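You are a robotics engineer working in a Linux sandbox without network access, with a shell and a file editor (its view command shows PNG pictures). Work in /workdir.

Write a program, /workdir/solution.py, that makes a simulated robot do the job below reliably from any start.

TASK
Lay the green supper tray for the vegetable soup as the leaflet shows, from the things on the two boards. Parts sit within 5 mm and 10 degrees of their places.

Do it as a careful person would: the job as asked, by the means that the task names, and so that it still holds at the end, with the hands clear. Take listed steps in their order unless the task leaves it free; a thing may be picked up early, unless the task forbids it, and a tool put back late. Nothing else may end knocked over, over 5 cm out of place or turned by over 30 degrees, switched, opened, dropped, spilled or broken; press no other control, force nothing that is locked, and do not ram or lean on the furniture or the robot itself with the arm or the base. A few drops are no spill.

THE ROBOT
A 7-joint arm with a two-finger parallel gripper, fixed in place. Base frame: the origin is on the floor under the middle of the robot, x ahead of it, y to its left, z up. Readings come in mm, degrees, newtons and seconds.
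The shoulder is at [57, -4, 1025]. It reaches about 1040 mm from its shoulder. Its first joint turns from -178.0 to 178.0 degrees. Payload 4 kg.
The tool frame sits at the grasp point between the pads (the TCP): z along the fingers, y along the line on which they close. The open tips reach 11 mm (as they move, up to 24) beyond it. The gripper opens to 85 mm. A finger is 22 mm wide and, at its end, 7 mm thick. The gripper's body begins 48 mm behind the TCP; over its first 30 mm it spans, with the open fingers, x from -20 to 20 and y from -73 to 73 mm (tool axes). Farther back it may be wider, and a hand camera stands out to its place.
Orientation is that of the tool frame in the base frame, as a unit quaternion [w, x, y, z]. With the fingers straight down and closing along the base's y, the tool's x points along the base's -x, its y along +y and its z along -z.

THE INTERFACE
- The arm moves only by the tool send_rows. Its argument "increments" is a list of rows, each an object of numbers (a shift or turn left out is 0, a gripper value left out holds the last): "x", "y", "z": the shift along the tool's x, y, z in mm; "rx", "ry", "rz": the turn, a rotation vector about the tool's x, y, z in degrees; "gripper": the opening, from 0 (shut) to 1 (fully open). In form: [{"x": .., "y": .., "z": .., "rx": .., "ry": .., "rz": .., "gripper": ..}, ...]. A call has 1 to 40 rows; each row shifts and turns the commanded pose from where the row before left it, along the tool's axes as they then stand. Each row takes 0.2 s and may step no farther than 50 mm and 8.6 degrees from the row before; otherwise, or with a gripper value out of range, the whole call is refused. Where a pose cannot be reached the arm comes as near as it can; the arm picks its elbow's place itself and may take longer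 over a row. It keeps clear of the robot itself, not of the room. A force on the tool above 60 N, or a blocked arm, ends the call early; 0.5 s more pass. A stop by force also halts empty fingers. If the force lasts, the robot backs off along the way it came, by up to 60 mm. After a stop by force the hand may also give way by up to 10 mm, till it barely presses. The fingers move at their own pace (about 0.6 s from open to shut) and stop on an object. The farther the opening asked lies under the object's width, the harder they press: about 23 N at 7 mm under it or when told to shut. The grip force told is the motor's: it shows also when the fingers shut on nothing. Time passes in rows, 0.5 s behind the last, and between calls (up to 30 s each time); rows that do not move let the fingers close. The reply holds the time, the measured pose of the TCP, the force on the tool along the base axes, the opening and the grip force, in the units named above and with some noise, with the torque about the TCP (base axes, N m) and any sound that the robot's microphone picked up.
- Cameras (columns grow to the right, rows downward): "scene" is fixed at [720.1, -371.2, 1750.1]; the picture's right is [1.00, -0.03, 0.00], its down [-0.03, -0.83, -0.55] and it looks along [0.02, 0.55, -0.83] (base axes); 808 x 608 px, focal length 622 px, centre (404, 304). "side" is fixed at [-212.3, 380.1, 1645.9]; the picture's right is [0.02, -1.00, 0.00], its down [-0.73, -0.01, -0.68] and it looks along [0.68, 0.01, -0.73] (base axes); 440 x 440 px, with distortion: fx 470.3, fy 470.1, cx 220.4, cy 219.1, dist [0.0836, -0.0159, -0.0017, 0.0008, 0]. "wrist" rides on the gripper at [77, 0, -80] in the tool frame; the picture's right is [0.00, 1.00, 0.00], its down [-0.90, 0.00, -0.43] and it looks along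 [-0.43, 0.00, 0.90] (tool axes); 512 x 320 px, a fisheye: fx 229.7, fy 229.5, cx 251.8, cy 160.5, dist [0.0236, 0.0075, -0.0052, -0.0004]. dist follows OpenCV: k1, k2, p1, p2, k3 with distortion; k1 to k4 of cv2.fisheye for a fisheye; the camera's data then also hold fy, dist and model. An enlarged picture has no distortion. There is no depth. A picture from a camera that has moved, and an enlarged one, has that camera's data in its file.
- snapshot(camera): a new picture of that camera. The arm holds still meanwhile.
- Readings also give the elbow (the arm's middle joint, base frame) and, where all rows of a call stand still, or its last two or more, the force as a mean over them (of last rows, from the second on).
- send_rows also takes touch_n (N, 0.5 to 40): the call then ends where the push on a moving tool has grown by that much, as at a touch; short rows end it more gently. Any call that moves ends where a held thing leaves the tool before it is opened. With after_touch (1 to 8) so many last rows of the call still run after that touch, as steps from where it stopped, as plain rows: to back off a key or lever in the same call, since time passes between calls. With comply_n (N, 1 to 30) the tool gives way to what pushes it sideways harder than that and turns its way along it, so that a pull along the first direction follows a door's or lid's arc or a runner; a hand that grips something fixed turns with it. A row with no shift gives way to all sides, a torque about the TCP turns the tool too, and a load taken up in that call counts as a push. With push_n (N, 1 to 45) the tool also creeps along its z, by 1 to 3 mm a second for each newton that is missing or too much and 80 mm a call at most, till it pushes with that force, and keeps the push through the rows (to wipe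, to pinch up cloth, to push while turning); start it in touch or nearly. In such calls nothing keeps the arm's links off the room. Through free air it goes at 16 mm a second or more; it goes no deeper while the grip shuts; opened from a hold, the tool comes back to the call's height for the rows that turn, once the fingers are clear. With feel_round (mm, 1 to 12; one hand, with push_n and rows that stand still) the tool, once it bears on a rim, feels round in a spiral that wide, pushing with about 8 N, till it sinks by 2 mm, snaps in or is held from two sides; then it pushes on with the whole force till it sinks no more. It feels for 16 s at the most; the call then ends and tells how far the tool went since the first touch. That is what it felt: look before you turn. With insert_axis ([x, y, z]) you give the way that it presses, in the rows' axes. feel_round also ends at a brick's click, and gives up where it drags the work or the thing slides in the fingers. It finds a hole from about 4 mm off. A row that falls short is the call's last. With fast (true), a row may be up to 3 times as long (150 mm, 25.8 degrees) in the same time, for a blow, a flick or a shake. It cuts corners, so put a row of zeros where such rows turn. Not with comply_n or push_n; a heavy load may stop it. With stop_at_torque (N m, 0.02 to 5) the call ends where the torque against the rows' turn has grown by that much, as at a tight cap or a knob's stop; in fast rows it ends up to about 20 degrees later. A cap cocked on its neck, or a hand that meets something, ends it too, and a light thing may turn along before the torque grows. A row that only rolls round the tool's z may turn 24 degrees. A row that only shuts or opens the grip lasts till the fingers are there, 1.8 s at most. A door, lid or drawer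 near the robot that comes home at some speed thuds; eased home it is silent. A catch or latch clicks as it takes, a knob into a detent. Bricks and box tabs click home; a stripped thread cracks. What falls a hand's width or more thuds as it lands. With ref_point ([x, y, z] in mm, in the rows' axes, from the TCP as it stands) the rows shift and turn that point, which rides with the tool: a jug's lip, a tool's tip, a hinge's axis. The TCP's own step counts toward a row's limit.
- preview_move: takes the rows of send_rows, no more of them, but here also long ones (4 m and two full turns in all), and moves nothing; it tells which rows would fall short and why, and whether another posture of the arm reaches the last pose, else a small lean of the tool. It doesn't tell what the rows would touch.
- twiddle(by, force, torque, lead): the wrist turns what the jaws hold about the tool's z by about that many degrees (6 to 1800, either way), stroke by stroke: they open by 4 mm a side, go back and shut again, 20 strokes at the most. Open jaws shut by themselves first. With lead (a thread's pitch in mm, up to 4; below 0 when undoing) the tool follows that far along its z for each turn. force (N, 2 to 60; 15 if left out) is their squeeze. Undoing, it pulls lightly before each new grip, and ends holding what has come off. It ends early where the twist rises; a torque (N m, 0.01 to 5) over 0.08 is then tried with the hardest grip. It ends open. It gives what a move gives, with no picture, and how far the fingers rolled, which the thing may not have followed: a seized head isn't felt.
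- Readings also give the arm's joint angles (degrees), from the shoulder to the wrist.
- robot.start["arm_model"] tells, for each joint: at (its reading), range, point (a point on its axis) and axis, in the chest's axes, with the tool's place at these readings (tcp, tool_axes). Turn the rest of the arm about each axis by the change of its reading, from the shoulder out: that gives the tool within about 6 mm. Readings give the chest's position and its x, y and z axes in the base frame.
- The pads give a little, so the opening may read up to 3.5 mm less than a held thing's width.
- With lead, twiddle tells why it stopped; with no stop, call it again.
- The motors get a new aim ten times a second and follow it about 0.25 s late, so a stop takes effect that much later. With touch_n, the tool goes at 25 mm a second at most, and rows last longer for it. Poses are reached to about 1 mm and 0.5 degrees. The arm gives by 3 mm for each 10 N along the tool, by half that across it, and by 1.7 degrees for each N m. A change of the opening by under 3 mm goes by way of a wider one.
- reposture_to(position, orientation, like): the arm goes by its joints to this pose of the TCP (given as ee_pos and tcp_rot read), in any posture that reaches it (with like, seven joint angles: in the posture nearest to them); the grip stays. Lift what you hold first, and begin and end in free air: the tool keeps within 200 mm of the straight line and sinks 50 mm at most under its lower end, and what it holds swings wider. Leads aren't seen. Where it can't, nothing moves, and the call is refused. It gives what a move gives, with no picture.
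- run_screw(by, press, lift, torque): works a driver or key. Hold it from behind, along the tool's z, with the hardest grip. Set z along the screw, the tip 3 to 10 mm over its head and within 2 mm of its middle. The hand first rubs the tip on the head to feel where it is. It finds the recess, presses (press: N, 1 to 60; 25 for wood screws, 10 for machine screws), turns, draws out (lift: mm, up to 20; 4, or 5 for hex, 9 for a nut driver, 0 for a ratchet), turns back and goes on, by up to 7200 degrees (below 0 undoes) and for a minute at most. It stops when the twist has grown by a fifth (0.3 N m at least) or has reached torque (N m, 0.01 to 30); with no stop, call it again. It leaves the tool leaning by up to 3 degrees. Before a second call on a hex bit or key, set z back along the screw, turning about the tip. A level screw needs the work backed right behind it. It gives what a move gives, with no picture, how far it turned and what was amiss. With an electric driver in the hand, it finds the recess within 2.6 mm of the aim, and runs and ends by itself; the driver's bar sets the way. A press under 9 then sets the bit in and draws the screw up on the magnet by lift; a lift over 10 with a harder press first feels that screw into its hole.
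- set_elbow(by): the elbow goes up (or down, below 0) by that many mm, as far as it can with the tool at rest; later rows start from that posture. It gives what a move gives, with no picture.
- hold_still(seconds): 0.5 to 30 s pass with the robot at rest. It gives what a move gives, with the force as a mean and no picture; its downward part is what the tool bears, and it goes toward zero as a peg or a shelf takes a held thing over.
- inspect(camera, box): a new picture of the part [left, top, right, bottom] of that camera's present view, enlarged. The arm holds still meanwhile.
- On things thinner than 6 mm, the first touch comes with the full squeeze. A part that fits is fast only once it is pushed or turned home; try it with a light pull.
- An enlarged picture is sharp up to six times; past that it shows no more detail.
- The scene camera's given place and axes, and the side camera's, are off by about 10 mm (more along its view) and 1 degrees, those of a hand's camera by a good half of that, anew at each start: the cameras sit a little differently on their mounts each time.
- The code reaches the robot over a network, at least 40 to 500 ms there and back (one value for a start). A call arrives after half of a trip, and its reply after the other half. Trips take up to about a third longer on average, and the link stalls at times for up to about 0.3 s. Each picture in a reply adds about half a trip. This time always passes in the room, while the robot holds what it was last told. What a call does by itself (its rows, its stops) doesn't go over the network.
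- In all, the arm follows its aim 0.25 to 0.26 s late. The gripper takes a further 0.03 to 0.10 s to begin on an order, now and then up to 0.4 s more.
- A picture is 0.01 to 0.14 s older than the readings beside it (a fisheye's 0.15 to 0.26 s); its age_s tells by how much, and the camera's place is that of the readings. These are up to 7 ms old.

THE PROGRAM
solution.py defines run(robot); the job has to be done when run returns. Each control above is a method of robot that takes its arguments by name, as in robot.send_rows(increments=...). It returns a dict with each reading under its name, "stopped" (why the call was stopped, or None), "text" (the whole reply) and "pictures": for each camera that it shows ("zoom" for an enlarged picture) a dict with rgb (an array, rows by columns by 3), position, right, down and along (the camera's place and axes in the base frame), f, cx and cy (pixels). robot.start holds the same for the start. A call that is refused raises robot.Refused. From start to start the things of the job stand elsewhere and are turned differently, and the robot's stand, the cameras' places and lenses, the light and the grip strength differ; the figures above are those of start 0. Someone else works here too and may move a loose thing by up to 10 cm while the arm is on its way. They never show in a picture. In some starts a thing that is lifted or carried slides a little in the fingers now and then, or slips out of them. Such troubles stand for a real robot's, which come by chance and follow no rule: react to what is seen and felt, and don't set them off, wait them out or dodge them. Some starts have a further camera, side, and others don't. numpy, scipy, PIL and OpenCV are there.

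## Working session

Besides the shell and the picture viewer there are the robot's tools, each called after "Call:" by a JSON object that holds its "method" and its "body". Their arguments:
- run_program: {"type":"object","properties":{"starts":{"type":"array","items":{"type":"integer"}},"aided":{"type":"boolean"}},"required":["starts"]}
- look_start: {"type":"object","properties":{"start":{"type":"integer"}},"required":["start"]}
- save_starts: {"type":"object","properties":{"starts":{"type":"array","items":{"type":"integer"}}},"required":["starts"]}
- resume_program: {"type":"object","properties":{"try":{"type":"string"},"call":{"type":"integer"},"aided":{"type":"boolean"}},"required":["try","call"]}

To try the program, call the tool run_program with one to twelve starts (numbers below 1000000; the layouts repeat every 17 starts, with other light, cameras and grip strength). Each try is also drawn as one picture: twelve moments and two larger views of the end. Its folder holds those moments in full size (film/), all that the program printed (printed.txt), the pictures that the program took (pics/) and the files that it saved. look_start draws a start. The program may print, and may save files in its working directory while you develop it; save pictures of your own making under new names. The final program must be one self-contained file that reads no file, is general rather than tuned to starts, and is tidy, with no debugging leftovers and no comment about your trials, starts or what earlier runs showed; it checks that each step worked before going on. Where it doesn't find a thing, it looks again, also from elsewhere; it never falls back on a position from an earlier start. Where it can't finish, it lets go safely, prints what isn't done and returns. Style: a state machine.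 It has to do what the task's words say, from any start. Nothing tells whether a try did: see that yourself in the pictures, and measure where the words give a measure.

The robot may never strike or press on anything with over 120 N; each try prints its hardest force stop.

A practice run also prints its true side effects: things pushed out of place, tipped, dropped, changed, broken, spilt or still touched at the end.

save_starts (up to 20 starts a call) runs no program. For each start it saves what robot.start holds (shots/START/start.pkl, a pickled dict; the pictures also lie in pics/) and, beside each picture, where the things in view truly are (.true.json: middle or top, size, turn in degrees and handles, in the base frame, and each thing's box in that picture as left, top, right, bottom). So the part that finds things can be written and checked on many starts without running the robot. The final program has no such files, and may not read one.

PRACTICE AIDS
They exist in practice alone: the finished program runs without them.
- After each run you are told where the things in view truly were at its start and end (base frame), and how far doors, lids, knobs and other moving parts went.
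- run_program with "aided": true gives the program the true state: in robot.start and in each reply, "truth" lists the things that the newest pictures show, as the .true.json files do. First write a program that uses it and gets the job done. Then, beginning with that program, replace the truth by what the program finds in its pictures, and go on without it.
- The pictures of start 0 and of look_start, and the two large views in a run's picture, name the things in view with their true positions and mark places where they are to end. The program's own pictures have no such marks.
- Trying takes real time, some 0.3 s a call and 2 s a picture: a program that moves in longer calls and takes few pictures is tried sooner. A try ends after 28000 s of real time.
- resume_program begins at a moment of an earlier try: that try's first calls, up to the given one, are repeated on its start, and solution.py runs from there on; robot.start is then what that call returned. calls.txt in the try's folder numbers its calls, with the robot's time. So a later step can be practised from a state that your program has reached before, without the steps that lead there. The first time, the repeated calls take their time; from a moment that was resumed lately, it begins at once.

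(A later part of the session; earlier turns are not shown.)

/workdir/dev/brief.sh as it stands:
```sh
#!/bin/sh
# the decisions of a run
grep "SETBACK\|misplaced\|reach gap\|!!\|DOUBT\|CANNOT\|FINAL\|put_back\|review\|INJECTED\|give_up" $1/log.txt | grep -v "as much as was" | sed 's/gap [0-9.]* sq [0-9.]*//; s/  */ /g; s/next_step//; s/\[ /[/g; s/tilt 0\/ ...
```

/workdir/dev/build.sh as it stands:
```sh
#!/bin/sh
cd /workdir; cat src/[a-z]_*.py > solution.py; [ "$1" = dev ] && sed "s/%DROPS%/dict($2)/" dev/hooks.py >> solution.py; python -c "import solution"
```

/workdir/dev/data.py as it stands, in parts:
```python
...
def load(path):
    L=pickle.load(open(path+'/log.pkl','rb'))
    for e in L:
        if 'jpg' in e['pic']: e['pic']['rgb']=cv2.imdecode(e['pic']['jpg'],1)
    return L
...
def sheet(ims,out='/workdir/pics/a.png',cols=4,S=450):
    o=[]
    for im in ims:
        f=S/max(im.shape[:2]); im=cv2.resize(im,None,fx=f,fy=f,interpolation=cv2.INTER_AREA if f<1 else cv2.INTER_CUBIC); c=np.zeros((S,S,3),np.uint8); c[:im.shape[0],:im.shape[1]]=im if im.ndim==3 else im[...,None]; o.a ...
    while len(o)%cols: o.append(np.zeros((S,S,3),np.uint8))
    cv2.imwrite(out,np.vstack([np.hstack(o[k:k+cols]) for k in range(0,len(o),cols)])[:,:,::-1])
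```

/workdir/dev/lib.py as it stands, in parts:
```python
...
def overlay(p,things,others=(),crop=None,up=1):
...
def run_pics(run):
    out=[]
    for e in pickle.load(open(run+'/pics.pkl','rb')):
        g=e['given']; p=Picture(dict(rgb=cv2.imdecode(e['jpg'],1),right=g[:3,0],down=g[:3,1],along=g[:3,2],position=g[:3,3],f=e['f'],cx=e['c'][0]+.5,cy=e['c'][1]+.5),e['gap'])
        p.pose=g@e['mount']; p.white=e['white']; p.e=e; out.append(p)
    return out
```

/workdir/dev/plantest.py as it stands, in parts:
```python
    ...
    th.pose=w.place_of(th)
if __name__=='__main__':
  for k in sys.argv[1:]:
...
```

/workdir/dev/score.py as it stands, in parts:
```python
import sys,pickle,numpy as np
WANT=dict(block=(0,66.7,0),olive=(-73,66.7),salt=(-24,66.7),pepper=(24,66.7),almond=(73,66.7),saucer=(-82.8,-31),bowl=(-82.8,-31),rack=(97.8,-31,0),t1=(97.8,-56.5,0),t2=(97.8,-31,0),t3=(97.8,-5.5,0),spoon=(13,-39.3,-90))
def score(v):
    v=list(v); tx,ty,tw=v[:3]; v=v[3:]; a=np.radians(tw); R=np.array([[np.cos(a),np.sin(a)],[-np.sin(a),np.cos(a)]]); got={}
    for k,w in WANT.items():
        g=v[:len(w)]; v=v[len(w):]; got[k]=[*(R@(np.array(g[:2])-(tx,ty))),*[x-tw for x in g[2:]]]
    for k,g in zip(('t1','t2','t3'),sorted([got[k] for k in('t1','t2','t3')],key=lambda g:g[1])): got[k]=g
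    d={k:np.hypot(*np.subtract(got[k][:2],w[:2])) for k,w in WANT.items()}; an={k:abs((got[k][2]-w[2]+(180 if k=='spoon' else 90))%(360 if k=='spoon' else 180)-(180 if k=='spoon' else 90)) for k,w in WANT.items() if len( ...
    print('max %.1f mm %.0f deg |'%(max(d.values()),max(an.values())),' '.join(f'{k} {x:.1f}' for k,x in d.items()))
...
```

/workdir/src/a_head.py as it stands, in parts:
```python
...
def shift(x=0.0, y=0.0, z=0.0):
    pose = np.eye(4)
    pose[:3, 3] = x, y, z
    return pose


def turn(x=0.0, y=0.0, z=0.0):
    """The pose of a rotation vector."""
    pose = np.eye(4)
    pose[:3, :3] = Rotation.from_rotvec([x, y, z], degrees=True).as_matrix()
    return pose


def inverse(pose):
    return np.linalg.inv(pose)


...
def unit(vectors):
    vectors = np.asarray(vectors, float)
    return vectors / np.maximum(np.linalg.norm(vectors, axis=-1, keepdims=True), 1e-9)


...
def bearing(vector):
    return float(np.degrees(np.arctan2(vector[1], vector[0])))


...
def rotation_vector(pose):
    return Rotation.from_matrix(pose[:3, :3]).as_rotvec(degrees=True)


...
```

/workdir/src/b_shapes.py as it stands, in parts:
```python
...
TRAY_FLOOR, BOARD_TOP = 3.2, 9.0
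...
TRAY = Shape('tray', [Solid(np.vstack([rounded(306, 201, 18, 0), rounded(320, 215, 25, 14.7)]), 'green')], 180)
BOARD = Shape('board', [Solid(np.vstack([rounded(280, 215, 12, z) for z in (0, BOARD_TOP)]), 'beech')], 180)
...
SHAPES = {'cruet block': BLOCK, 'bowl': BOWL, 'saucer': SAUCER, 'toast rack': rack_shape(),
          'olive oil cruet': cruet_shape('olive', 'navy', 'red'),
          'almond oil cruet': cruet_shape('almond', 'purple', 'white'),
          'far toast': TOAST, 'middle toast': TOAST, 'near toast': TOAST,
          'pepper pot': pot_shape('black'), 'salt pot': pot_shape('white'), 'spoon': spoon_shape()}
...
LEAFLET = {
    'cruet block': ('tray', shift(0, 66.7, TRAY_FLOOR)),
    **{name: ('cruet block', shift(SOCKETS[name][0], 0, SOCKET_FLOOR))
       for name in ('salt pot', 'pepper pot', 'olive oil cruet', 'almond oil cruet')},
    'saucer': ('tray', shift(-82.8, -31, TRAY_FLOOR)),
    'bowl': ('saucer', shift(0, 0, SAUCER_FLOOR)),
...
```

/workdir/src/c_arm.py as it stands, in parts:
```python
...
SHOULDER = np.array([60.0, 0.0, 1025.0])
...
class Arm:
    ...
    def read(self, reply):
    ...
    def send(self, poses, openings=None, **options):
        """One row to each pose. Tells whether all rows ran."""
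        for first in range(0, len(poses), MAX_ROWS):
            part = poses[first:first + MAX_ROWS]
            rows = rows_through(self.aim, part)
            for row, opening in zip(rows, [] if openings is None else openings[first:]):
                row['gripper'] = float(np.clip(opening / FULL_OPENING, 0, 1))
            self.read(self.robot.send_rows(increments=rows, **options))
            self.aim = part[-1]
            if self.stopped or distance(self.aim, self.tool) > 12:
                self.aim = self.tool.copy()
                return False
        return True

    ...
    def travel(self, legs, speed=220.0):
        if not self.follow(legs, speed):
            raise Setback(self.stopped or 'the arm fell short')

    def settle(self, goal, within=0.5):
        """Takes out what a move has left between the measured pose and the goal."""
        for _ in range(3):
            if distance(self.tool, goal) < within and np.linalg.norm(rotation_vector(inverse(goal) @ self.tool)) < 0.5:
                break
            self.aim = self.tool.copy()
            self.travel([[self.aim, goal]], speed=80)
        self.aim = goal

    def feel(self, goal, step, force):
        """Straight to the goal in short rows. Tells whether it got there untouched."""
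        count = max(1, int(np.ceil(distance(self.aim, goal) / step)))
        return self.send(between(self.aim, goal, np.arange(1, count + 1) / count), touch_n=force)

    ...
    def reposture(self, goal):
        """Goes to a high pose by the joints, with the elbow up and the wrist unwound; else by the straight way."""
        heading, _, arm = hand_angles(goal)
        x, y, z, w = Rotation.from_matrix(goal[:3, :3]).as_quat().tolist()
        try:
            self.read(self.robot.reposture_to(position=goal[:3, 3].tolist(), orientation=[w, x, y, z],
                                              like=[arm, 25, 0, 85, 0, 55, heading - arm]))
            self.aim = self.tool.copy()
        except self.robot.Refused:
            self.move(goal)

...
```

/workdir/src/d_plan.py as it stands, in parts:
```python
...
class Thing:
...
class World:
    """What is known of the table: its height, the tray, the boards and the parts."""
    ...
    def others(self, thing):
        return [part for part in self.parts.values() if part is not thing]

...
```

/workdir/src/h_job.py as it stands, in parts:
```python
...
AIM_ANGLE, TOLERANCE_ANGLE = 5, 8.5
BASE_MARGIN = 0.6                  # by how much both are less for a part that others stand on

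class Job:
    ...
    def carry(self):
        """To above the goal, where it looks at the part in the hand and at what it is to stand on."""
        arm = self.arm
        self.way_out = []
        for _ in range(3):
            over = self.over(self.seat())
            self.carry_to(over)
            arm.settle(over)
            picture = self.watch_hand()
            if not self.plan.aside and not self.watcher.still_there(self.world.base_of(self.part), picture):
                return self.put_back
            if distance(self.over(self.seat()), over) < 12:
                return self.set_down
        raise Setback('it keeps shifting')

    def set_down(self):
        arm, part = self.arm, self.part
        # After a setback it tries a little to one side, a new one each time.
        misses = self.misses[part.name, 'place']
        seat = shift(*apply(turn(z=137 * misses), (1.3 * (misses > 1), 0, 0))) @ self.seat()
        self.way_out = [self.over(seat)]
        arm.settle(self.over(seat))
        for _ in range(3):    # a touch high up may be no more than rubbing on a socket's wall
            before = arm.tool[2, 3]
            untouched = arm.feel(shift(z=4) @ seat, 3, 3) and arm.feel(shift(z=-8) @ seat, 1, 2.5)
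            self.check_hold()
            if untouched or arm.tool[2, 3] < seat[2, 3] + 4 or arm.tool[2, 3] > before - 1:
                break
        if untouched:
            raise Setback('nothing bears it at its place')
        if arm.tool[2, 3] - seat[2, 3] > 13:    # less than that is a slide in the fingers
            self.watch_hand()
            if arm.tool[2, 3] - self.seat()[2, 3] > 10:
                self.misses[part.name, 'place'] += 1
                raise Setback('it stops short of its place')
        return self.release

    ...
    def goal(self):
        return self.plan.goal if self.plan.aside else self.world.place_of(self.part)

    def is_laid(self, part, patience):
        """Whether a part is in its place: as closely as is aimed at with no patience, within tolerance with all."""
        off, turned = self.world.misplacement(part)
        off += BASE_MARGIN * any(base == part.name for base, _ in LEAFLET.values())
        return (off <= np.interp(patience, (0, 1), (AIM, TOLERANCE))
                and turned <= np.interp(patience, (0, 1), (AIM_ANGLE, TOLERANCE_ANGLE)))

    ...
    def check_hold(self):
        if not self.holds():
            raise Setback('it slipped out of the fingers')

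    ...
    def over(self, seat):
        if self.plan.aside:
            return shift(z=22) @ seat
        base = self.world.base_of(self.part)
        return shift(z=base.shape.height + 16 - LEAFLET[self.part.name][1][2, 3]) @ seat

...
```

```bash
cd /workdir; sed -i 's/spoon=(13,-39.3,-90)/spoon=(13,-37.2,-90)/' dev/score.py; cat > dev/t_cmd.py <<'EOF'
from dev.lib import *
np.set_printoptions(suppress=True,linewidth=170,precision=1)
def pose(r):
    w,x,y,z=r['tcp_rot']; T=shift(*r['ee_pos']); T[:3,:3]=Rotation.from_quat([x,y,z,w]).as_matrix(); return T
def replay(run):
    cmd=None
    for st,a,r in pickle.load(open(run+'/cmd.pkl','rb')):
        T=pose(r)
        if 'position' in a:
            cmd=pose(dict(ee_pos=a['position'],tcp_rot=a['orientation'])); yield st,'repo',None,cmd,T,r; continue
        P=[cmd]
        for q in a['increments']: P.append(P[-1]@shift(q['x'],q['y'],q['z'])@turn(q['rx'],q['ry'],q['rz']))
        d=P[-1][:3,3]-P[0][:3,3]; kind='feel' if 'touch_n' in a else 'grip' if 'gripper' in a['increments'][0] else 'move'
        if r['stopped']:
            kind='STOP'
            if 'touch_n' in a: u=unit(d); cmd=shift(*u*((T[:3,3]-P[0][:3,3])@u))@P[0]
            else: cmd=T
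        else: cmd=P[-1]
        yield st,kind,d,cmd,T,r
if __name__=='__main__':
  for st,kind,d,cmd,T,r in replay(sys.argv[1]):
    if float(sys.argv[2])<r['time']<float(sys.argv[3]):
        R=turn(z=bearing(T[:3,3]-SHOULDER))[:3,:3]
        print(f"{r['time']:6.1f} {st[-16:]:16s} {kind} d",None if d is None else d@R,'res',(T[:3,3]-cmd[:3,3])@R,rotation_vector(T@inverse(cmd))@R)
EOF
python -m dev.t_cmd runs/017_start13 130 345
```

```text
 152.6 cruet block look grip d [0. 0. 0.] res [ 0.3 -0.2 -0.1] [ 0.1 -0.   0.2]
 159.9 cruet block look move d [ 480.9 -499.5  -41.2] res [-0.4  0.3 -0.2] [-0.1 -0.2  0.2]
 164.1 ruet block reach grip d [0. 0. 0.] res [-0.4  0.4 -0. ] [-0.1 -0.2  0.2]
 169.2 ruet block reach move d [ 44.6  22.5 -95.8] res [ 0.7 -0.3 -0.3] [-0.2 -0.   0.2]
 171.9 ruet block reach move d [-0.5  0.6  1.2] res [ 1.1  0.1 -0.2] [-0.1 -0.2  0.2]
 173.6 ruet block reach move d [-0.4 -0.4 -0.1] res [ 0.4  0.3 -0. ] [-0.  -0.3  0.2]
 175.3 ruet block reach move d [ 0.7 -0.2 -0.2] res [ 0.1 -0.5 -0.8] [-0.   0.1  0.2]
 176.6 ruet block reach feel d [-0.  0. -8.] res [-0.4 -0.4 -1.2] [-0.   0.1  0.2]
 178.3 ruet block reach move d [0.9 0.7 1.1] res [ 0.2  0.5 -0.3] [0.  0.  0.1]
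 179.9 ruet block reach move d [-0.6 -0.8 -0.9] res [-0.   1.1 -0.3] [ 0.1 -0.1  0.1]
 181.7 ruet block reach move d [ 0.2 -0.6  0. ] res [ 0.2  0.7 -0.5] [ 0.2 -0.2  0.1]
 184.1 ruet block reach feel d [ -0.  -0. -22.] res [-1.1  1.1  0.4] [ 0.2 -0.2  0.1]
 185.9 cruet block grip grip d [0. 0. 0.] res [-0.4  1.3  1.3] [ 0.1 -0.   0.2]
 188.1 cruet block grip move d [ 0.1  0.1 28. ] res [0.1 0.9 0.4] [-0.2 -0.1  0.2]
 197.1 ruet block carry move d [-51.6 307.9  -4.2] res [ 0.6  0.6 -0.7] [-0.3 -0.  -0.1]
 198.8 ruet block carry move d [-0.9  0.2  0.6] res [ 1.3 -0.5 -0.4] [-0.   0.1 -0.3]
 200.5 ruet block carry move d [-0.7  1.1 -0.4] res [ 0.9 -0.6 -0.8] [-0.2  0.3 -0. ]
 202.2 ruet block carry move d [0.4 0.1 0.4] res [ 1.  -0.6 -0.8] [-0.  0. -0.]
 206.8 t block set_down feel d [  0.1   0.2 -23.5] res [ 1.3 -0.8 -0.5] [-0.  0. -0.]
 209.2 t block set_down STOP d [  0.1   0.1 -12. ] res [ 1.5 -0.7  0. ] [-0.3  0.1 -0. ]
 210.5 et block release grip d [0. 0. 0.] res [ 1.5 -0.8  0.2] [ 0.1 -0.  -0.1]
 213.0 et block release move d [-0.1 -0.2 30. ] res [ 0.9 -0.9  0.7] [ 0.1 -0.  -0.1]
 214.3 ruet block check grip d [0. 0. 0.] res [ 0.9 -0.8  0.7] [ 0.1 -0.  -0.1]
 220.7 ruet block check move d [-53.7 -26.7 113.4] res [ 0.9 -0.8  0.5] [-0.2  0.   0.2]
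 226.1 ruet block check move d [ 25.5  90.5 -26. ] res [ 0.7  0.1 -0.4] [ 0.   0.2 -0.1]
 234.3 ruet block check move d [  20.1 -186.3   -1.1] res [ 0.6 -0.5  0.2] [-0.2 -0.2 -0.1]
 240.5 salt pot look    move d [ -0.1  -0.9 139.9] res [ 0.4 -1.1  2.3] [-0.2 -0.2 -0.1]
 244.5 salt pot look    repo d None res [-0.1 -0.3 -0.2] [-0.1  0.1 -0.1]
 245.7 salt pot look    grip d [0. 0. 0.] res [-0.1 -0.1 -0.3] [-0.2  0.1 -0.1]
 248.8 salt pot look    move d [   0.3    0.5 -109.8] res [-0.3 -0.2  0.5] [-0.1 -0.1 -0. ]
 253.7 salt pot reach   grip d [0. 0. 0.] res [-0.1 -0.2 -0.2] [-0.1 -0.1 -0. ]
 256.8 salt pot reach   move d [ 59.8  -0.9 -79.8] res [-1.   1.5  0.2] [ 0.1 -0.2  0. ]
 259.8 salt pot reach   move d [ 0.6 -2.3 -0.4] res [-0.6  0.7  0.1] [0.1 0.  0.2]
 261.7 salt pot reach   move d [-0.4  0.7  0.1] res [-0.1  0.8 -0.3] [0.2 0.3 0.3]
 263.4 salt pot reach   move d [-0.5 -0.1  0.5] res [-0.6  0.1 -0.6] [-0.1 -0.1 -0.2]
 265.3 salt pot reach   feel d [  0.1  -0.1 -24.3] res [ 0.  -0.8 -0.2] [-0.1 -0.1 -0.2]
 266.9 salt pot reach   move d [-0.2  1.7 -0.2] res [-0.5 -0.4 -0.4] [-0.1  0.1 -0.1]
 268.6 salt pot reach   move d [ 0.6 -0.4  0.2] res [-0.4  0.2 -0.6] [ 0.1 -0.1  0. ]
 270.4 salt pot reach   move d [-0.1 -0.7  0.2] res [ 0.1  0.7 -0.2] [0.2 0.3 0.2]
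 272.9 salt pot reach   feel d [ -0.  -0. -22.] res [-0.8  1.  -1.1] [0.2 0.3 0.2]
 274.8 salt pot grip    grip d [0. 0. 0.] res [-0.8  0.8 -0.6] [0.2 0.3 0.2]
 277.0 salt pot grip    move d [ 0.   0.1 28. ] res [-1.  -0.2 -0.6] [0.2 0.3 0.2]
 284.5 salt pot carry   move d [ 98.  265.    8.4] res [-0.2 -0.1 -0.4] [-0.1 -0.1 -0.2]
 286.2 salt pot carry   move d [-0.3  0.5  0.3] res [-0.4  0.4 -1.4] [-0.3 -0.1  0.1]
 287.9 salt pot carry   move d [ 0.2 -0.5  1. ] res [-0.3 -0.4 -0.6] [ 0.1 -0.2 -0.2]
 289.6 salt pot carry   move d [-0.1  0.9 -0.8] res [ 0.2 -0.6 -0.8] [-0.1 -0.3  0.1]
 292.2 alt pot set_down move d [-0.1  0.   0.6] res [-0.4 -0.2 -1. ] [ 0.2  0.1 -0.2]
 293.9 alt pot set_down move d [ 0.6 -0.4  0.2] res [-1.1 -0.6 -1.2] [-0.2 -0.   0.2]
 295.6 alt pot set_down move d [0.7 0.4 0.2] res [-0.2 -0.3 -0.6] [-0.  -0.3 -0.1]
 298.0 alt pot set_down STOP d [ -0.    0.1 -32.5] res [-0.5  0.3  0. ] [-0.  -0.1 -0.1]
 299.4 alt pot set_down STOP d [ -0.6  -0.9 -14.7] res [-0.7  0.3  0. ] [-0.  -0.1 -0.1]
 302.1 salt pot recover move d [-0.4 -0.9 18. ] res [-1.3 -0.3 -0.8] [ 0.1  0.1 -0. ]
 304.8 salt pot carry   move d [-0.2 -0.   0.1] res [-0.5 -0.1 -0.2] [-0.1 -0.2 -0. ]
 306.4 salt pot carry   move d [-0.2  0.4  0.2] res [-0.5 -0.3  0.6] [0.  0.1 0. ]
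 308.2 salt pot carry   move d [ 0.1  0.2 -0.9] res [-0.5  0.4 -0.7] [-0.   0.1  0.1]
 310.0 salt pot carry   move d [-0.1 -0.6  1.3] res [-0.7  0.1 -0. ] [-0.1  0.1  0.2]
 312.6 alt pot set_down move d [ 0.4  0.4 -0.4] res [ 0.   0.5 -0.3] [-0.   0.3  0.3]
 314.2 alt pot set_down move d [-0.8 -0.4  0.2] res [-0.2 -0.3 -0.6] [-0.  0. -0.]
 315.9 alt pot set_down move d [0.2 0.8 0.3] res [-0.4 -0.2 -0.1] [-0.  -0.2 -0.3]
 319.0 alt pot set_down feel d [  0.    0.  -32.5] res [-0.5  0.5 -1.5] [ 0.1 -0.2 -0.3]
 321.4 alt pot set_down STOP d [  0.   0. -12.] res [0.  0.1 0. ] [-0.  -0.2 -0.3]
 322.9 salt pot release grip d [0. 0. 0.] res [-0. -0.  0.] [-0.  -0.2  0.3]
 325.8 salt pot release move d [ 0.1 -0.1 46.1] res [ 0.3  0.  -0.1] [-0.  -0.2  0.3]
 327.2 salt pot check   grip d [0. 0. 0.] res [-0.1  0.1  0.3] [ 0.1 -0.2  0.3]
 331.4 salt pot check   move d [-59.6   3.3  99. ] res [-0.3 -0.5 -0. ] [ 0.1  0.  -0.2]
 336.7 salt pot check   move d [ 25.2  90.4 -26.6] res [-0.1 -0.2 -0.2] [-0.2  0.2  0.2]
 344.8 salt pot check   move d [  20.3 -186.3   -0. ] res [-0.7  0.   0.4] [ 0.   0.2 -0.2]
```

```bash
cd /workdir; cat > dev/t_cmd2.py <<'EOF'
from dev.t_cmd import *
np.set_printoptions(precision=2)
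rows=[]
for run in sys.argv[1:]:
    L=list(replay(run))
    for k,(st,kind,d,cmd,T,r) in enumerate(L):
        R=turn(z=bearing(T[:3,3]-SHOULDER))[:3,:3]; rows.append((st,kind,0 if d is None else np.linalg.norm(d),(T[:3,3]-cmd[:3,3])@R))
res=np.array([r[3] for r in rows]); print('all',res.mean(0),res.std(0))
for st in ('reach','carry','set_down'):
  for kind in('move','feel','STOP'):
    I=[k for k,r in enumerate(rows) if r[0].endswith(st) and r[1]==kind and r[2]>3]
    if len(I)>5: print(st,kind,len(I),'mean',res[I].mean(0),'sd',res[I].std(0),'rho with previous',np.array([np.corrcoef(res[I,a],res[np.array(I)-1,a])[0,1] for a in range(3)]),'sd diff',(res[I]-res[np.array(I)-1]).std(0))
for part in('block','pot','cruet','saucer','bowl','rack','toast','spoon'):
    I=[k for k,r in enumerate(rows) if r[0].endswith(part+' set_down') and r[2]>3]; print(part,len(I),res[I].mean(0),res[I].std(0))
EOF
python -m dev.t_cmd2 runs/017_*; grep -h "release gap" runs/017*/log.txt | grep "block\|toast rel\|pot" | sed 's/gap [0-9.]* sq [0-9.]*//; s/  */ /g' | cut -c1-70; grep -h "track cruet block" runs/017_start13/log.txt | head -12 | cut -c1-160
```

```text
all [ 0.22 -0.37 -0.03] [0.76 0.88 0.86]
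reach move 40 mean [ 0.17 -0.49  0.01] sd [0.78 1.16 1.24] rho with previous [0.37 0.32 0.68] sd diff [0.89 1.2  0.95]
reach feel 74 mean [ 0.16 -0.54 -0.28] sd [0.67 0.99 1.08] rho with previous [0.6  0.77 0.84] sd diff [0.61 0.68 0.61]
carry move 38 mean [ 0.37 -0.38 -0.15] sd [0.91 0.88 0.73] rho with previous [0.7  0.48 0.16] sd diff [0.69 0.96 1.31]
set_down feel 37 mean [ 0.26 -0.4  -0.52] sd [0.89 0.84 0.81] rho with previous [0.65 0.8  0.63] sd diff [0.73 0.52 0.66]
set_down STOP 40 mean [ 0.41 -0.4  -0.  ] sd [0.75 0.8  0.  ] rho with previous [0.79 0.74 0.09] sd diff [0.53 0.58 0.78]
block 6 [ 1.01 -0.41 -0.1 ] [0.51 0.37 0.22]
pot 15 [ 0.1   0.01 -0.57] [0.62 0.48 0.88]
cruet 12 [ 0.19 -0.38 -0.16] [0.89 0.47 0.33]
saucer 8 [ 1.01 -0.6  -0.39] [1.04 0.71 0.41]
bowl 6 [ 0.16  0.12 -0.28] [0.91 0.71 0.35]
rack 6 [-0.08 -0.52 -0.09] [0.29 0.56 0.63]
toast 19 [ 0.06 -0.35  0.04] [0.66 0.96 0.5 ]
spoon 6 [ 0.94 -1.57 -0.55] [0.52 1.01 0.7 ]
 181.8 cruet block release seat err [ 1. -0.1 0.1] F [ 0.6 -0.1 0.4]
 259.6 salt pot release seat err [ 1.2 -0.5 0.1] F [-0.7 -0.3 0.6]
 332.6 pepper pot release seat err [ 0.5 -0.4 -0.3] F [0.4 0.3 0.6]
 832.9 far toast release seat err [ 0.3 0.2 -0.6] F [ 0.7 -0.4 1.1]
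 910.2 middle toast release seat err [ 0.5 -0.6 -0.9] F [1. 0.4 0.4]
 990.0 near toast release seat err [-1.1 0.4 -1.3] F [0.1 0.2 0.7]
 209.2 cruet block release seat err [0.4 0.8 0.3] F [0.4 0. 0.8]
 321.4 salt pot release seat err [-0.1 0.5 -0.2] F [-0.2 0.5 1.2]
 415.2 pepper pot release seat err [ 1.9 -0.1 -0.3] F [-0.3 -1. -0.7]
1058.5 far toast release seat err [ 0.4 -0.3 0. ] F [ 0.7 -0.4 1.7]
1159.5 middle toast release seat err [ 0.3 -0.4 0.2] F [0.6 1.5 0.6]
1248.7 near toast release seat err [-0.8 1.5 1.1] F [ 0. -0.1 0.2]
 184.8 cruet block release seat err [1.1 0.5 0.2] F [ 0.8 0.8 -1. ]
 264.2 salt pot release seat err [-0.2 -0.4 0.1] F [ 0.2 0.5 -0.2]
 339.9 pepper pot release seat err [ 0.6 0.9 -0.1] F [ 0.2 -0.4 -0.4]
 812.4 far toast release seat err [-0.3 1.7 -2.1] F [ 0.4 -0.1 1. ]
 890.5 middle toast release seat err [ 0.8 0.2 -1. ] F [1. 0.6 0.6]
 971.3 near toast release seat err [ 0.4 -0.2 -1.3] F [-0.3 -0.6 1.6]
 159.9    track cruet block n1 0.80/0.63/1.0  at [804.7 160.6 752.2] lean 0 moved 0.1 ERR [-0.3  0.6  0.2] tilt 0/0 yaw 0.3 0.5s
 169.2    track cruet block n1 0.83/0.63/1.0  at [804.7 160.6 752.2] lean 0 moved 0.0 ERR [-0.3  0.6  0.2] tilt 0/0 yaw 0.3 0.5s
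 188.1    track cruet block n1 0.89/0.59/0.8  at [805.6 159.9 778.8] lean 1 moved 0.8 ERR [-0.4 -0.1 -0.2] tilt 1/0 yaw 0.4 0.5s
 202.2    track cruet block n1 0.89/0.60/0.8  at [574.4 370.8 774. ] lean 0 moved 0.4 ERR [-0.6  0.8  0. ] tilt 0/0 yaw -0.2 0.5s
 234.3    track cruet block n3 0.88/0.73/3.0  at [575.2 371.2 746.4] lean 0 moved 1.0 ERR [ 0.2  0.2 -0.6] tilt 0/0 yaw -0.2 0.4s
 344.8    track cruet block n3 0.81/0.68/2.8  at [575.3 371.4 746.4] lean 0 moved 0.2 ERR [ 0.3  0.4 -0.6] tilt 0/0 yaw -0.3 1.2s
 439.0    track cruet block n3 0.83/0.71/2.5  at [576.9 370.9 746.4] lean 0 moved 1.7 ERR [-0.1 -0.1 -0.6] tilt 0/0 yaw -0.0 2.1s
 532.4    track cruet block n3 0.79/0.58/2.1  at [576.9 370.9 746.4] lean 0 moved 0.0 ERR [-0.1 -0.1 -0.6] tilt 0/0 yaw -0.1 1.4s
 617.1    track cruet block n3 0.74/0.67/1.9  at [576.9 370.9 746.4] lean 0 moved 0.1 ERR [-0.1 -0.1 -0.6] tilt 0/0 yaw -0.0 1.7s
1396.2    track cruet block n3 0.81/0.73/1.9  at [576.8 371.1 746.4] lean 0 moved 0.2 ERR [-0.2  0.1 -0.6] tilt 0/0 yaw 0.0 1.0s
```

```bash
cd /workdir; cat > /tmp/e5.py <<'EOF'
from dev.ed import *
P='src/h_job.py'; C='src/c_arm.py'
cut(C,"    def settle(self","    def feel(",'''    def settle(self, goal):
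        """Takes out what a move has left between the measured pose and the goal, sideways above all."""
        for _ in range(3):
            off = (goal[:3, 3] - self.tool[:3, 3]) * [1, 1, 0.4]
            if np.linalg.norm(off) < 0.6 and np.linalg.norm(rotation_vector(inverse(goal) @ self.tool)) < 0.6:
                break
            self.aim = self.tool.copy()
            self.travel([[self.aim, goal]], speed=80)
        self.aim = self.tool.copy()

''')
sub(P,"""            arm.settle(over)
            picture""","""            picture""")
cut(P,"        self.way_out = [self.over(seat)]","            self.check_hold()\n            if untouched or",'''        self.way_out = [self.over(seat)]
        arm.settle(shift(z=-11) @ self.over(seat))
        if arm.feel(shift(z=4) @ seat, 3, 3):
            arm.settle(shift(z=4) @ seat)
        for _ in range(3):    # a touch high up may be no more than rubbing on a socket's wall
            before = arm.tool[2, 3]
            untouched = arm.feel(shift(z=-8) @ seat, 1, 2.5)
''')
sub(P,"BASE_MARGIN = 0.6                  # by how much both are less for a part that others stand on","BASE_SHARE = 0.78                  # of both, for a part that others stand on")
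sub(P,"        off += BASE_MARGIN * any(base == part.name for base, _ in LEAFLET.values())\n","        if any(base == part.name for base, _ in LEAFLET.values()):\n            off /= BASE_SHARE\n")
sub('src/b_shapes.py',"shift(0, 66.7, TRAY_FLOOR)","shift(0, 66.5, TRAY_FLOOR)")
sub('dev/score.py',"WANT=dict(block=(0,66.7,0),olive=(-73,66.7),salt=(-24,66.7),pepper=(24,66.7),almond=(73,66.7)","WANT=dict(block=(0,66.5,0),olive=(-73,66.5),salt=(-24,66.5),pepper=(24,66.5),almond=(73,66.5)")
EOF
python - <<'EOF'
exec(open('/tmp/e5.py').read())
EOF
sed -n '/def set_down/,/def release/p' src/h_job.py
```

```text
    def set_down(self):
        arm, part = self.arm, self.part
        # After a setback it tries a little to one side, a new one each time.
        misses = self.misses[part.name, 'place']
        seat = shift(*apply(turn(z=137 * misses), (1.3 * (misses > 1), 0, 0))) @ self.seat()
        self.way_out = [self.over(seat)]
        arm.settle(shift(z=-11) @ self.over(seat))
        if arm.feel(shift(z=4) @ seat, 3, 3):
            arm.settle(shift(z=4) @ seat)
        for _ in range(3):    # a touch high up may be no more than rubbing on a socket's wall
            before = arm.tool[2, 3]
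            untouched = arm.feel(shift(z=-8) @ seat, 1, 2.5)
            self.check_hold()
            if untouched or arm.tool[2, 3] < seat[2, 3] + 4 or arm.tool[2, 3] > before - 1:
                break
        if untouched:
            raise Setback('nothing bears it at its place')
        if arm.tool[2, 3] - seat[2, 3] > 13:    # less than that is a slide in the fingers
            self.watch_hand()
            if arm.tool[2, 3] - self.seat()[2, 3] > 10:
                self.misses[part.name, 'place'] += 1
                raise Setback('it stops short of its place')
        return self.release

    def release(self):
```

```bash
cd /workdir; cat > /tmp/e6.py <<'EOF'
from dev.ed import *
P='src/h_job.py'
cut(P,"        arm.settle(shift(z=-11) @ self.over(seat))","        for _ in range(3):    # a touch",'''        for halt in (shift(z=-11) @ self.over(seat), shift(z=4) @ seat):
            if arm.feel(halt, 3, 3):
                arm.settle(halt)
''')
EOF
python - <<'EOF'
exec(open('/tmp/e6.py').read())
EOF
sh dev/build.sh dev "block=1,pot=1,cruet=1,saucer=1,bowl=1,rack=1,toast=1,spoon=1,at=(.6,1.)"
```

```text
(no output)
```

Call:
{"method": "run_program", "body": {"starts": [15,17], "aided": true}}

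```text
start 15: the simulator could not run this start; take another

start 17: the simulator could not run this start; take another
```

```bash
cd /workdir; ls runs | tail -4; ls runs/018* 2>/dev/null; free -m; df -h /workdir | tail -1; du -sh runs
```

```text
017_start13
017_start14
018_start15
018_start17
runs/018_start15:
cmd.pkl
log.txt
pics
pics.pkl
printed.txt
solution.py
states.pkl
trace.pkl

runs/018_start17:
pics
printed.txt
solution.py
               total        used        free      shared  buff/cache   available
Mem:            3987         297        3756          13         114        3689
Swap:              0           0           0
/dev/vda        252G  2.8G   79G   4% /
1.3G	runs
```

```bash
cd /workdir; cat runs/018_start15/printed.txt; echo; cat runs/018_start17/printed.txt; ls -la --time-style=full-iso runs/018_start15 runs/018_start17 | cut -c24-; ls runs/018_start17/pics | tail -2; ls runs/018_start15/pics | wc -l;  sh dev/brief.sh runs/018_start15 150 | tail -70
```

```text
cruet block: it slipped out of the fingers
salt pot: it slipped out of the fingers
pepper pot: the fingers closed to 0 mm, not 31
pepper pot: it slipped out of the fingers
olive oil cruet: it slipped out of the fingers
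almond oil cruet: it slipped out of the fingers
saucer: it slipped out of the fingers
bowl: it slipped out of the fingers
toast rack: it slipped out of the fingers
toast rack: the fingers met something beside it
toast rack: the fingers met something beside it
toast rack: the fingers met something beside it
toast rack: the fingers met something beside it
toast rack: the fingers met something beside it
toast rack: the fingers met something beside it
toast rack: the fingers met something beside it
toast rack: the fingers met something beside it
toast rack: the fingers met something beside it
Not done: toast rack, far toast, middle toast, near toast, spoon.
t 1986.7 cpu 832 relaid ['saucer'] staged {}

cruet block: it slipped out of the fingers
salt pot: it slipped out of the fingers
pepper pot: it slipped out of the fingers
olive oil cruet: it slipped out of the fingers
almond oil cruet: it slipped out of the fingers
saucer: it slipped out of the fingers
saucer: the fingers met something beside it
bowl: it slipped out of the fingers
toast rack: it slipped out of the fingers
far toast: it slipped out of the fingers
middle toast: it slipped out of the fingers
near toast: it slipped out of the fingers


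nt     4096 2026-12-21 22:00:25.464048419 +0000 .
nt     4096 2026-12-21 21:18:44.976048419 +0000 ..
nt    36864 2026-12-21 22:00:25.944048419 +0000 .link
nt   610005 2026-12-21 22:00:25.464048419 +0000 cmd.pkl
nt    45945 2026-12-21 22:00:25.306596072 +0000 log.txt
nt    16384 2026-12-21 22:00:09.547119581 +0000 pics
nt 14856083 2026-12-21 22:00:25.400048419 +0000 pics.pkl
nt      926 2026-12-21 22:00:25.300048419 +0000 printed.txt
nt   100859 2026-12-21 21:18:40.672354609 +0000 solution.py
nt     9634 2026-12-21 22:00:25.469237153 +0000 states.pkl
nt  1335370 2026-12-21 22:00:25.448048419 +0000 trace.pkl



nt   4096 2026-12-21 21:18:45.828048419 +0000 .
nt   4096 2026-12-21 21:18:44.976048419 +0000 ..
nt  36864 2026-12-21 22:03:21.272785538 +0000 .link
nt  20480 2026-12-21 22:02:54.500416782 +0000 pics
nt    507 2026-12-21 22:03:12.764048419 +0000 printed.txt
nt 100859 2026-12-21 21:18:45.010700542 +0000 solution.py
834_zoom.json
834_zoom.png
358
 558.4 pepper pot reach score 21.3 w31 pick 45 [14. -14. 0.] place 90
 588.7 INJECTED DROP [624. 314. 810.] height 49
 590.3 SETBACK it slipped out of the fingers
 670.4 pepper pot reach score 0.7 w31 pick 81 [50. 4. 0.] place -60
 740.6 pepper pot  misplaced [0.9 0. ] out/side 0.6 0.6 ERR [0.1 0.5 -1. ] TRAY ERR [0.2 0.4 -0.2] yaw 0.1
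 753.3 DOUBT almond oil cruet
 753.3 DOUBT far toast
 753.3 DOUBT middle toast
 753.3 olive oil cruet reach score 34.5 w36 pick -15 [0. 0. 0.] place -15 call 230
 783.3 INJECTED DROP [486. 349. 836.] height 47
 784.9 SETBACK it slipped out of the fingers
 833.7 olive oil cruet  misplaced [99.7 0. ] out/side 69.4 -71.3 ERR [0.1 0.9 -1. ] TRAY ERR [0.2 0.4 -0.2] yaw 0.1
 833.7 olive oil cruet reach score 34.1 w36 pick -15 [0. 0. 0.] place -15
 895.6 olive oil cruet  misplaced [1.5 0. ] out/side 0.4 1.4 ERR [-0.3 0.8 -1.5] TRAY ERR [0.2 0.4 -0.2] yaw 0.1
 913.2 DOUBT far toast
 913.2 DOUBT near toast
 913.2 almond oil cruet reach score 34.8 w36 pick -15 [-0. -0. 0.] place -15 call 288
 945.6 INJECTED DROP [646. 271. 837.] height 49
 947.3 SETBACK it slipped out of the fingers
1021.5 almond oil cruet  misplaced [41. 58.] out/side 60.5 -54.5 ERR [-0.7 1.2 -0.1] tilt 58/58 yaw 20.8 TRAY ERR [0.2 0.4 -0.2] yaw 0.1
1021.5 almond oil cruet reach score 24.2 w36 pick -41 [-32. -36. 0.] place -45
1089.9 almond oil cruet  misplaced [0.4 0. ] out/side 0.3 -0.2 ERR [-0.4 0.7 -1.5] TRAY ERR [0.2 0.4 -0.2] yaw 0.1
1102.8 saucer reach score 23.1 w4 pick -30 [39. -22. 0.] place -15 call 348
1134.0 INJECTED DROP [432. 367. 785.] height 39
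1135.7 SETBACK it slipped out of the fingers
1195.4 saucer  misplaced [29.8 3.8] out/side -29.8 -2.1 ERR [-0.7 -0.1 0.1] tilt 4/4 TRAY ERR [0.2 0.4 -0.2] yaw 0.1
1195.4 saucer reach score 31.2 w4 pick 31 [46. 27. 0.] place 30
1257.6 saucer  misplaced [4.3 0. ] out/side -4.3 -0.4 ERR [-0.8 0.6 -1. ] TRAY ERR [0.2 0.5 -0.2] yaw -0.0
1257.6 saucer reach score 31.7 w4 pick 15 [48. 13. 0.] place 15
1288.9 saucer put_back 
1348.9 saucer  misplaced [2.2 0.2] out/side -2.0 -0.8 ERR [-0.9 0.5 -1.4] TRAY ERR [0.3 0.6 -0.2] yaw -0.0
1348.9 saucer reach score 31.7 w4 pick 15 [48. 13. 0.] place 15
1416.2 saucer  misplaced [0.7 0. ] out/side -0.5 0.4 ERR [-0.9 0.8 -1. ] TRAY ERR [0.3 0.6 -0.2] yaw -0.0
1433.8 bowl reach score 35.7 w4 pick 60 [-4. -8. 0.] place 60 call 475
1455.0 INJECTED DROP [422. 404. 798.] height 40
1456.6 SETBACK it slipped out of the fingers
1504.7 bowl reach score 35.5 w4 pick 45 [-9. -9. 0.] place 45
1565.1 bowl  misplaced [0.9 0. ] out/side -0.4 0.8 ERR [-1. 0.9 -0.5] TRAY ERR [0.3 0.6 -0.2] yaw -0.0
1582.0 toast rack reach score 31.4 w53 pick 126 [8. 6. 0.] place 45 call 535
1616.4 INJECTED DROP [522. 282. 811.] height 64
1618.0 SETBACK it slipped out of the fingers
1692.1 toast rack  misplaced [96.2 21. ] out/side -87.1 6.1 ERR [-0.1 0.8 -0.5] yaw -0.1 TRAY ERR [0.3 0.6 -0.2] yaw -0.0
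1692.1 toast rack reach score 17.8 w12 pick -24 [12. 27. 0.] place -45
1718.1 SETBACK the fingers met something beside it
1728.3 toast rack  misplaced [96.5 20.9] out/side -87.4 6.7 ERR [0.1 0.4 -0.5] yaw -0.2 TRAY ERR [0.3 0.6 -0.2] yaw -0.0
1728.3 toast rack reach score 17.3 w12 pick -24 [-0. -0. 0.] place -45
1750.3 SETBACK the fingers met something beside it
1759.7 toast rack  misplaced [96.8 20.9] out/side -87.6 6.7 ERR [-0.1 0.6 -0.5] yaw -0.1 TRAY ERR [-0.7 0.6 -0.2] yaw -0.0
1759.7 toast rack reach score 15.2 w12 pick 156 [0. 0. 0.] place 135
1783.4 SETBACK the fingers met something beside it
1800.9 toast rack  misplaced [96.8 20.8] out/side -87.6 6.8 ERR [0. 0.6 -0.5] yaw -0.2 TRAY ERR [-0.7 0.6 -0.2] yaw -0.0
1800.9 toast rack reach score 17.8 w12 pick -24 [12. 27. 0.] place -45
1823.7 SETBACK the fingers met something beside it
1834.2 toast rack  misplaced [96.9 20.9] out/side -87.8 6.6 ERR [-0.2 0.6 -0.5] yaw -0.1 TRAY ERR [-0.7 0.6 -0.2] yaw -0.0
1834.2 toast rack reach score 17.3 w12 pick -24 [0. 0. 0.] place -45
1856.6 SETBACK the fingers met something beside it
1866.1 toast rack  misplaced [96.9 20.9] out/side -87.7 6.9 ERR [-0. 0.8 -0.5] yaw -0.1 TRAY ERR [-0.7 0.6 -0.2] yaw -0.0
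1866.1 toast rack reach score 13.8 w12 pick -24 [12. 27. 0.] place -45
1888.4 SETBACK the fingers met something beside it
1898.6 toast rack  misplaced [97.2 20.9] out/side -88.0 7.2 ERR [0.1 1.2 -0.5] yaw -0.1 TRAY ERR [-0.7 0.6 -0.2] yaw -0.0
1898.6 toast rack reach score 13.6 w12 pick -24 [0. 0. 0.] place -45
1919.2 SETBACK the fingers met something beside it
1928.7 toast rack  misplaced [97.3 21. ] out/side -88.1 7.2 ERR [-0. 0.3 -0.5] yaw -0.0 TRAY ERR [-0.7 0.6 -0.2] yaw -0.0
1928.7 toast rack reach score 13.4 w12 pick -24 [0. 0. 0.] place -45
1949.8 SETBACK the fingers met something beside it
1959.3 toast rack  misplaced [97.4 20.9] out/side -88.2 7.5 ERR [0.1 0.5 -0.5] yaw -0.1 TRAY ERR [-0.7 0.6 -0.2] yaw -0.0
1959.3 toast rack reach score 12.9 w12 pick 156 [12. 27. 0.] place 135
1981.4 SETBACK the fingers met something beside it
1981.4 toast rack give_up 
1986.7 FINAL [('cruet ', 0.4, 0.2), ('salt p', 1.4, 0.0), ('pepper', 1.1, 0.0), ('olive ', 1.5, 0.0), ('almond', 0.4, 0.0), ('saucer', 0.3, 0.0), ('bo
```

```bash
cd /workdir; cat > dev/show.py <<'EOF'
from dev.lib import *
# show RUN index...: pictures with the believed things drawn in
P=run_pics(sys.argv[1]); ims=[]
def world_of(e):
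    w=World(e['table'])
    for n,p in e['things']:
        if n=='board': w.boards.append(Thing(n,BOARD,p))
        elif n=='tray': w.tray=Thing(n,TRAY,p)
        else: w.parts[n]=Thing(n,SHAPES[n],p)
    return w
if __name__=='__main__':
    for i in sys.argv[2:]:
        p=P[int(i)]; w=world_of(p.e); o=w.others(None); im=overlay(p,o,o) if not i.startswith('+') else p.rgb.copy()
        cv2.putText(im,f"{i} {p.e['t']:.0f}",(4,18),0,.6,(0,0,255),2); ims.append(im)
    sheet(ims,cols=min(3,len(ims)),S=480)
EOF
awk '$1>1640 && $1<1720' runs/018_start15/log.txt | cut -c1-150; awk '$1>1257 && $1<1330' runs/018_start15/log.txt | cut -c1-150
```

```text
1644.0    pic 154
1644.0    track toast rack n3 0.06/0.00/3.0 NOTGOOD at [544.1 216.9 741. ] lean 6 moved 25.1 ERR [ 35.1 -79.1  -8. ] tilt 6/0 yaw -20.9 1.6s
1644.0    search toast rack n3 0.58/0.60/3.0  at [508.7 296.9 748.2] lean 0 ERR [-0.3  0.9 -0.8] tilt 0/0 yaw 0.1 8.8s
1644.0    search toast rack n3 0.25/0.93/3.0 NOTGOOD at [498.1 112.2 768.1] lean 100 ERR [ -10.9 -183.8   19.1] tilt 100/0 yaw 2.9 11.3s
1644.0    search toast rack n3 0.23/0.88/3.0 NOTGOOD at [464.2 133.  753.8] lean 95 ERR [ -44.8 -163.     4.8] tilt 95/0 yaw 69.2 13.0s
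1644.0    search toast rack n3 0.56/0.58/3.0  at [509.2 297.6 737.6] lean 165 ERR [  0.2   1.6 -11.4] tilt 165/0 yaw 0.4 11.5s
1644.0    search toast rack n3 0.38/0.55/2.9 NOTGOOD at [514.7 310.3 742.5] lean 26 ERR [ 5.7 14.3 -6.5] tilt 26/0 yaw 0.8 6.1s
1644.0    search toast rack n3 0.22/0.68/3.0 NOTGOOD at [459.2 332.  841.4] lean 92 ERR [-49.8  36.   92.4] tilt 92/0 yaw 51.0 7.0s
1644.0    search toast rack n3 0.00/0.00/0.0 NOTGOOD at [ 0.   0.  26.8] lean 90 ERR [-509.  -296.  -722.2] tilt 90/0 yaw -66.0 7.5s
1644.0    search toast rack n3 0.20/0.72/2.9 NOTGOOD at [434.2 334.7 796.8] lean 172 ERR [-74.8  38.7  47.8] tilt 172/0 yaw -86.6 7.5s
1678.2    pic 155
1683.7    pic 156
1692.1    pic 157
1692.1    track toast rack n3 0.56/0.59/3.0  at [508.9 296.7 749.1] lean 0 moved 0.9 ERR [-0.1  0.7  0.1] tilt 0/0 yaw -0.1 1.7s
1692.1 toast rack next_step gap 85.2 sq 0.1 misplaced [96.2 21. ] out/side -87.1 6.1 ERR [-0.1  0.8 -0.5] tilt 0/0 yaw -0.1 TRAY ERR [ 0.3  0.6 -0.2] 
1692.1 toast rack choose_grasp gap 85.2 sq 0.1 
1692.1 toast rack reach gap 85.2 sq 0.1 score 17.8 w12 pick -24 [12. 27.  0.] place -45
1706.1    pic 158
1706.1    track toast rack n1 0.51/0.36/1.0  at [507.5 298.1 748.5] lean 0 moved 1.9 ERR [-1.5  2.1 -0.5] tilt 0/0 yaw 0.0 0.6s
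1706.1    search toast rack n1 0.52/0.39/1.0  at [507.6 298.1 748.5] lean 0 ERR [-1.4  2.1 -0.5] tilt 0/0 yaw 0.1 2.1s
1718.1    !! stopped in row 8: the force on the tool changed by as much as was aske [] [512.5, 281.5, 780.8] [-0.3, -0.7, 0.5]
1718.1 SETBACK the fingers met something beside it
1718.1 toast rack recover gap 19.3 sq 0.0 
1257.6    pic 116
1257.6    track tray n3 0.90/0.87/1.6  at [517.2 320.5 737.2] lean 0 moved 0.1 ERR [ 0.2  0.5 -0.2] tilt 0/0 yaw -0.0 2.7s
1257.6    track saucer n3 0.82/0.86/3.0  at [434.2 360.6 741.8] lean 0 moved 4.5 ERR [-0.8  0.6 -1. ] tilt 0/0 0.7s
1257.6 saucer next_step gap 84.6 sq 0.1 misplaced [4.3 0. ] out/side -4.3 -0.4 ERR [-0.8  0.6 -1. ] tilt 0/0 TRAY ERR [ 0.2  0.5 -0.2] tilt 0/0 yaw -0
1257.6 saucer choose_grasp gap 84.6 sq 0.1 
1257.6 saucer reach gap 84.6 sq 0.1 score 31.7 w4 pick 15 [48. 13.  0.] place 15
1273.5    pic 117
1273.5    track saucer n1 0.52/0.89/0.8  at [433.9 362.9 741.8] lean 0 moved 2.3 ERR [-1.1  2.9 -1. ] tilt 0/0 0.6s
1273.5    search saucer n1 0.53/0.89/0.8  at [433.8 363.  741.8] lean 0 ERR [-1.2  3.  -1. ] tilt 0/0 1.0s
1282.1 saucer grip gap 16.9 sq 0.1 
1285.0    pic 118
1285.0    track saucer n1 0.82/0.89/0.8  at [435.  359.2 765.3] lean 8 moved 3.3 ERR [-0.1 -0.6  0.5] tilt 8/8 0.9s
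1285.0 saucer carry gap 3.8 sq 36.5 
1285.0    route [(434, 360, 33), (435, 360, 33), (435, 359, 33), (435, 359, 33), (436, 359, 34), (436, 358, 33), (436, 358, 34), (436, 358, 34), (437,
1288.9    pic 119
1288.9    track saucer n1 0.82/0.91/0.8  at [436.9 356.2 773.3] lean 9 moved 0.7 ERR [-0.2 -0.6  1.5] tilt 9/9 1.0s
1288.9    pic 120
1288.9    track tray n1 0.82/0.63/0.1 NOTGOOD at [522.6 330.5 737.2] lean 0 moved 11.4 ERR [ 5.6 10.5 -0.2] tilt 0/0 yaw 0.3 0.9s
1288.9 saucer put_back gap 3.8 sq 36.5 
1288.9    route [(436, 357, 33), (436, 357, 33), (436, 357, 33), (435, 358, 33), (435, 358, 33), (435, 358, 33), (434, 359, 33), (434, 359, 32), (434,
1298.9    !! stopped in row 19: the force on the tool changed by as much as was ask [] [452.5, 294.9, 773.2] [0.1, 0.0, -0.5]
1305.4 saucer look_at_base gap 19.1 sq 0.0 
1312.9    reposture [33. 21. -4. 92.  3. 56. -6.]
1317.5    pic 121
1323.9    pic 122
```

```bash
cd /workdir; python -m dev.show runs/018_start15 +155 +156 158 117 +120 +119
```

```text
(no output)
```

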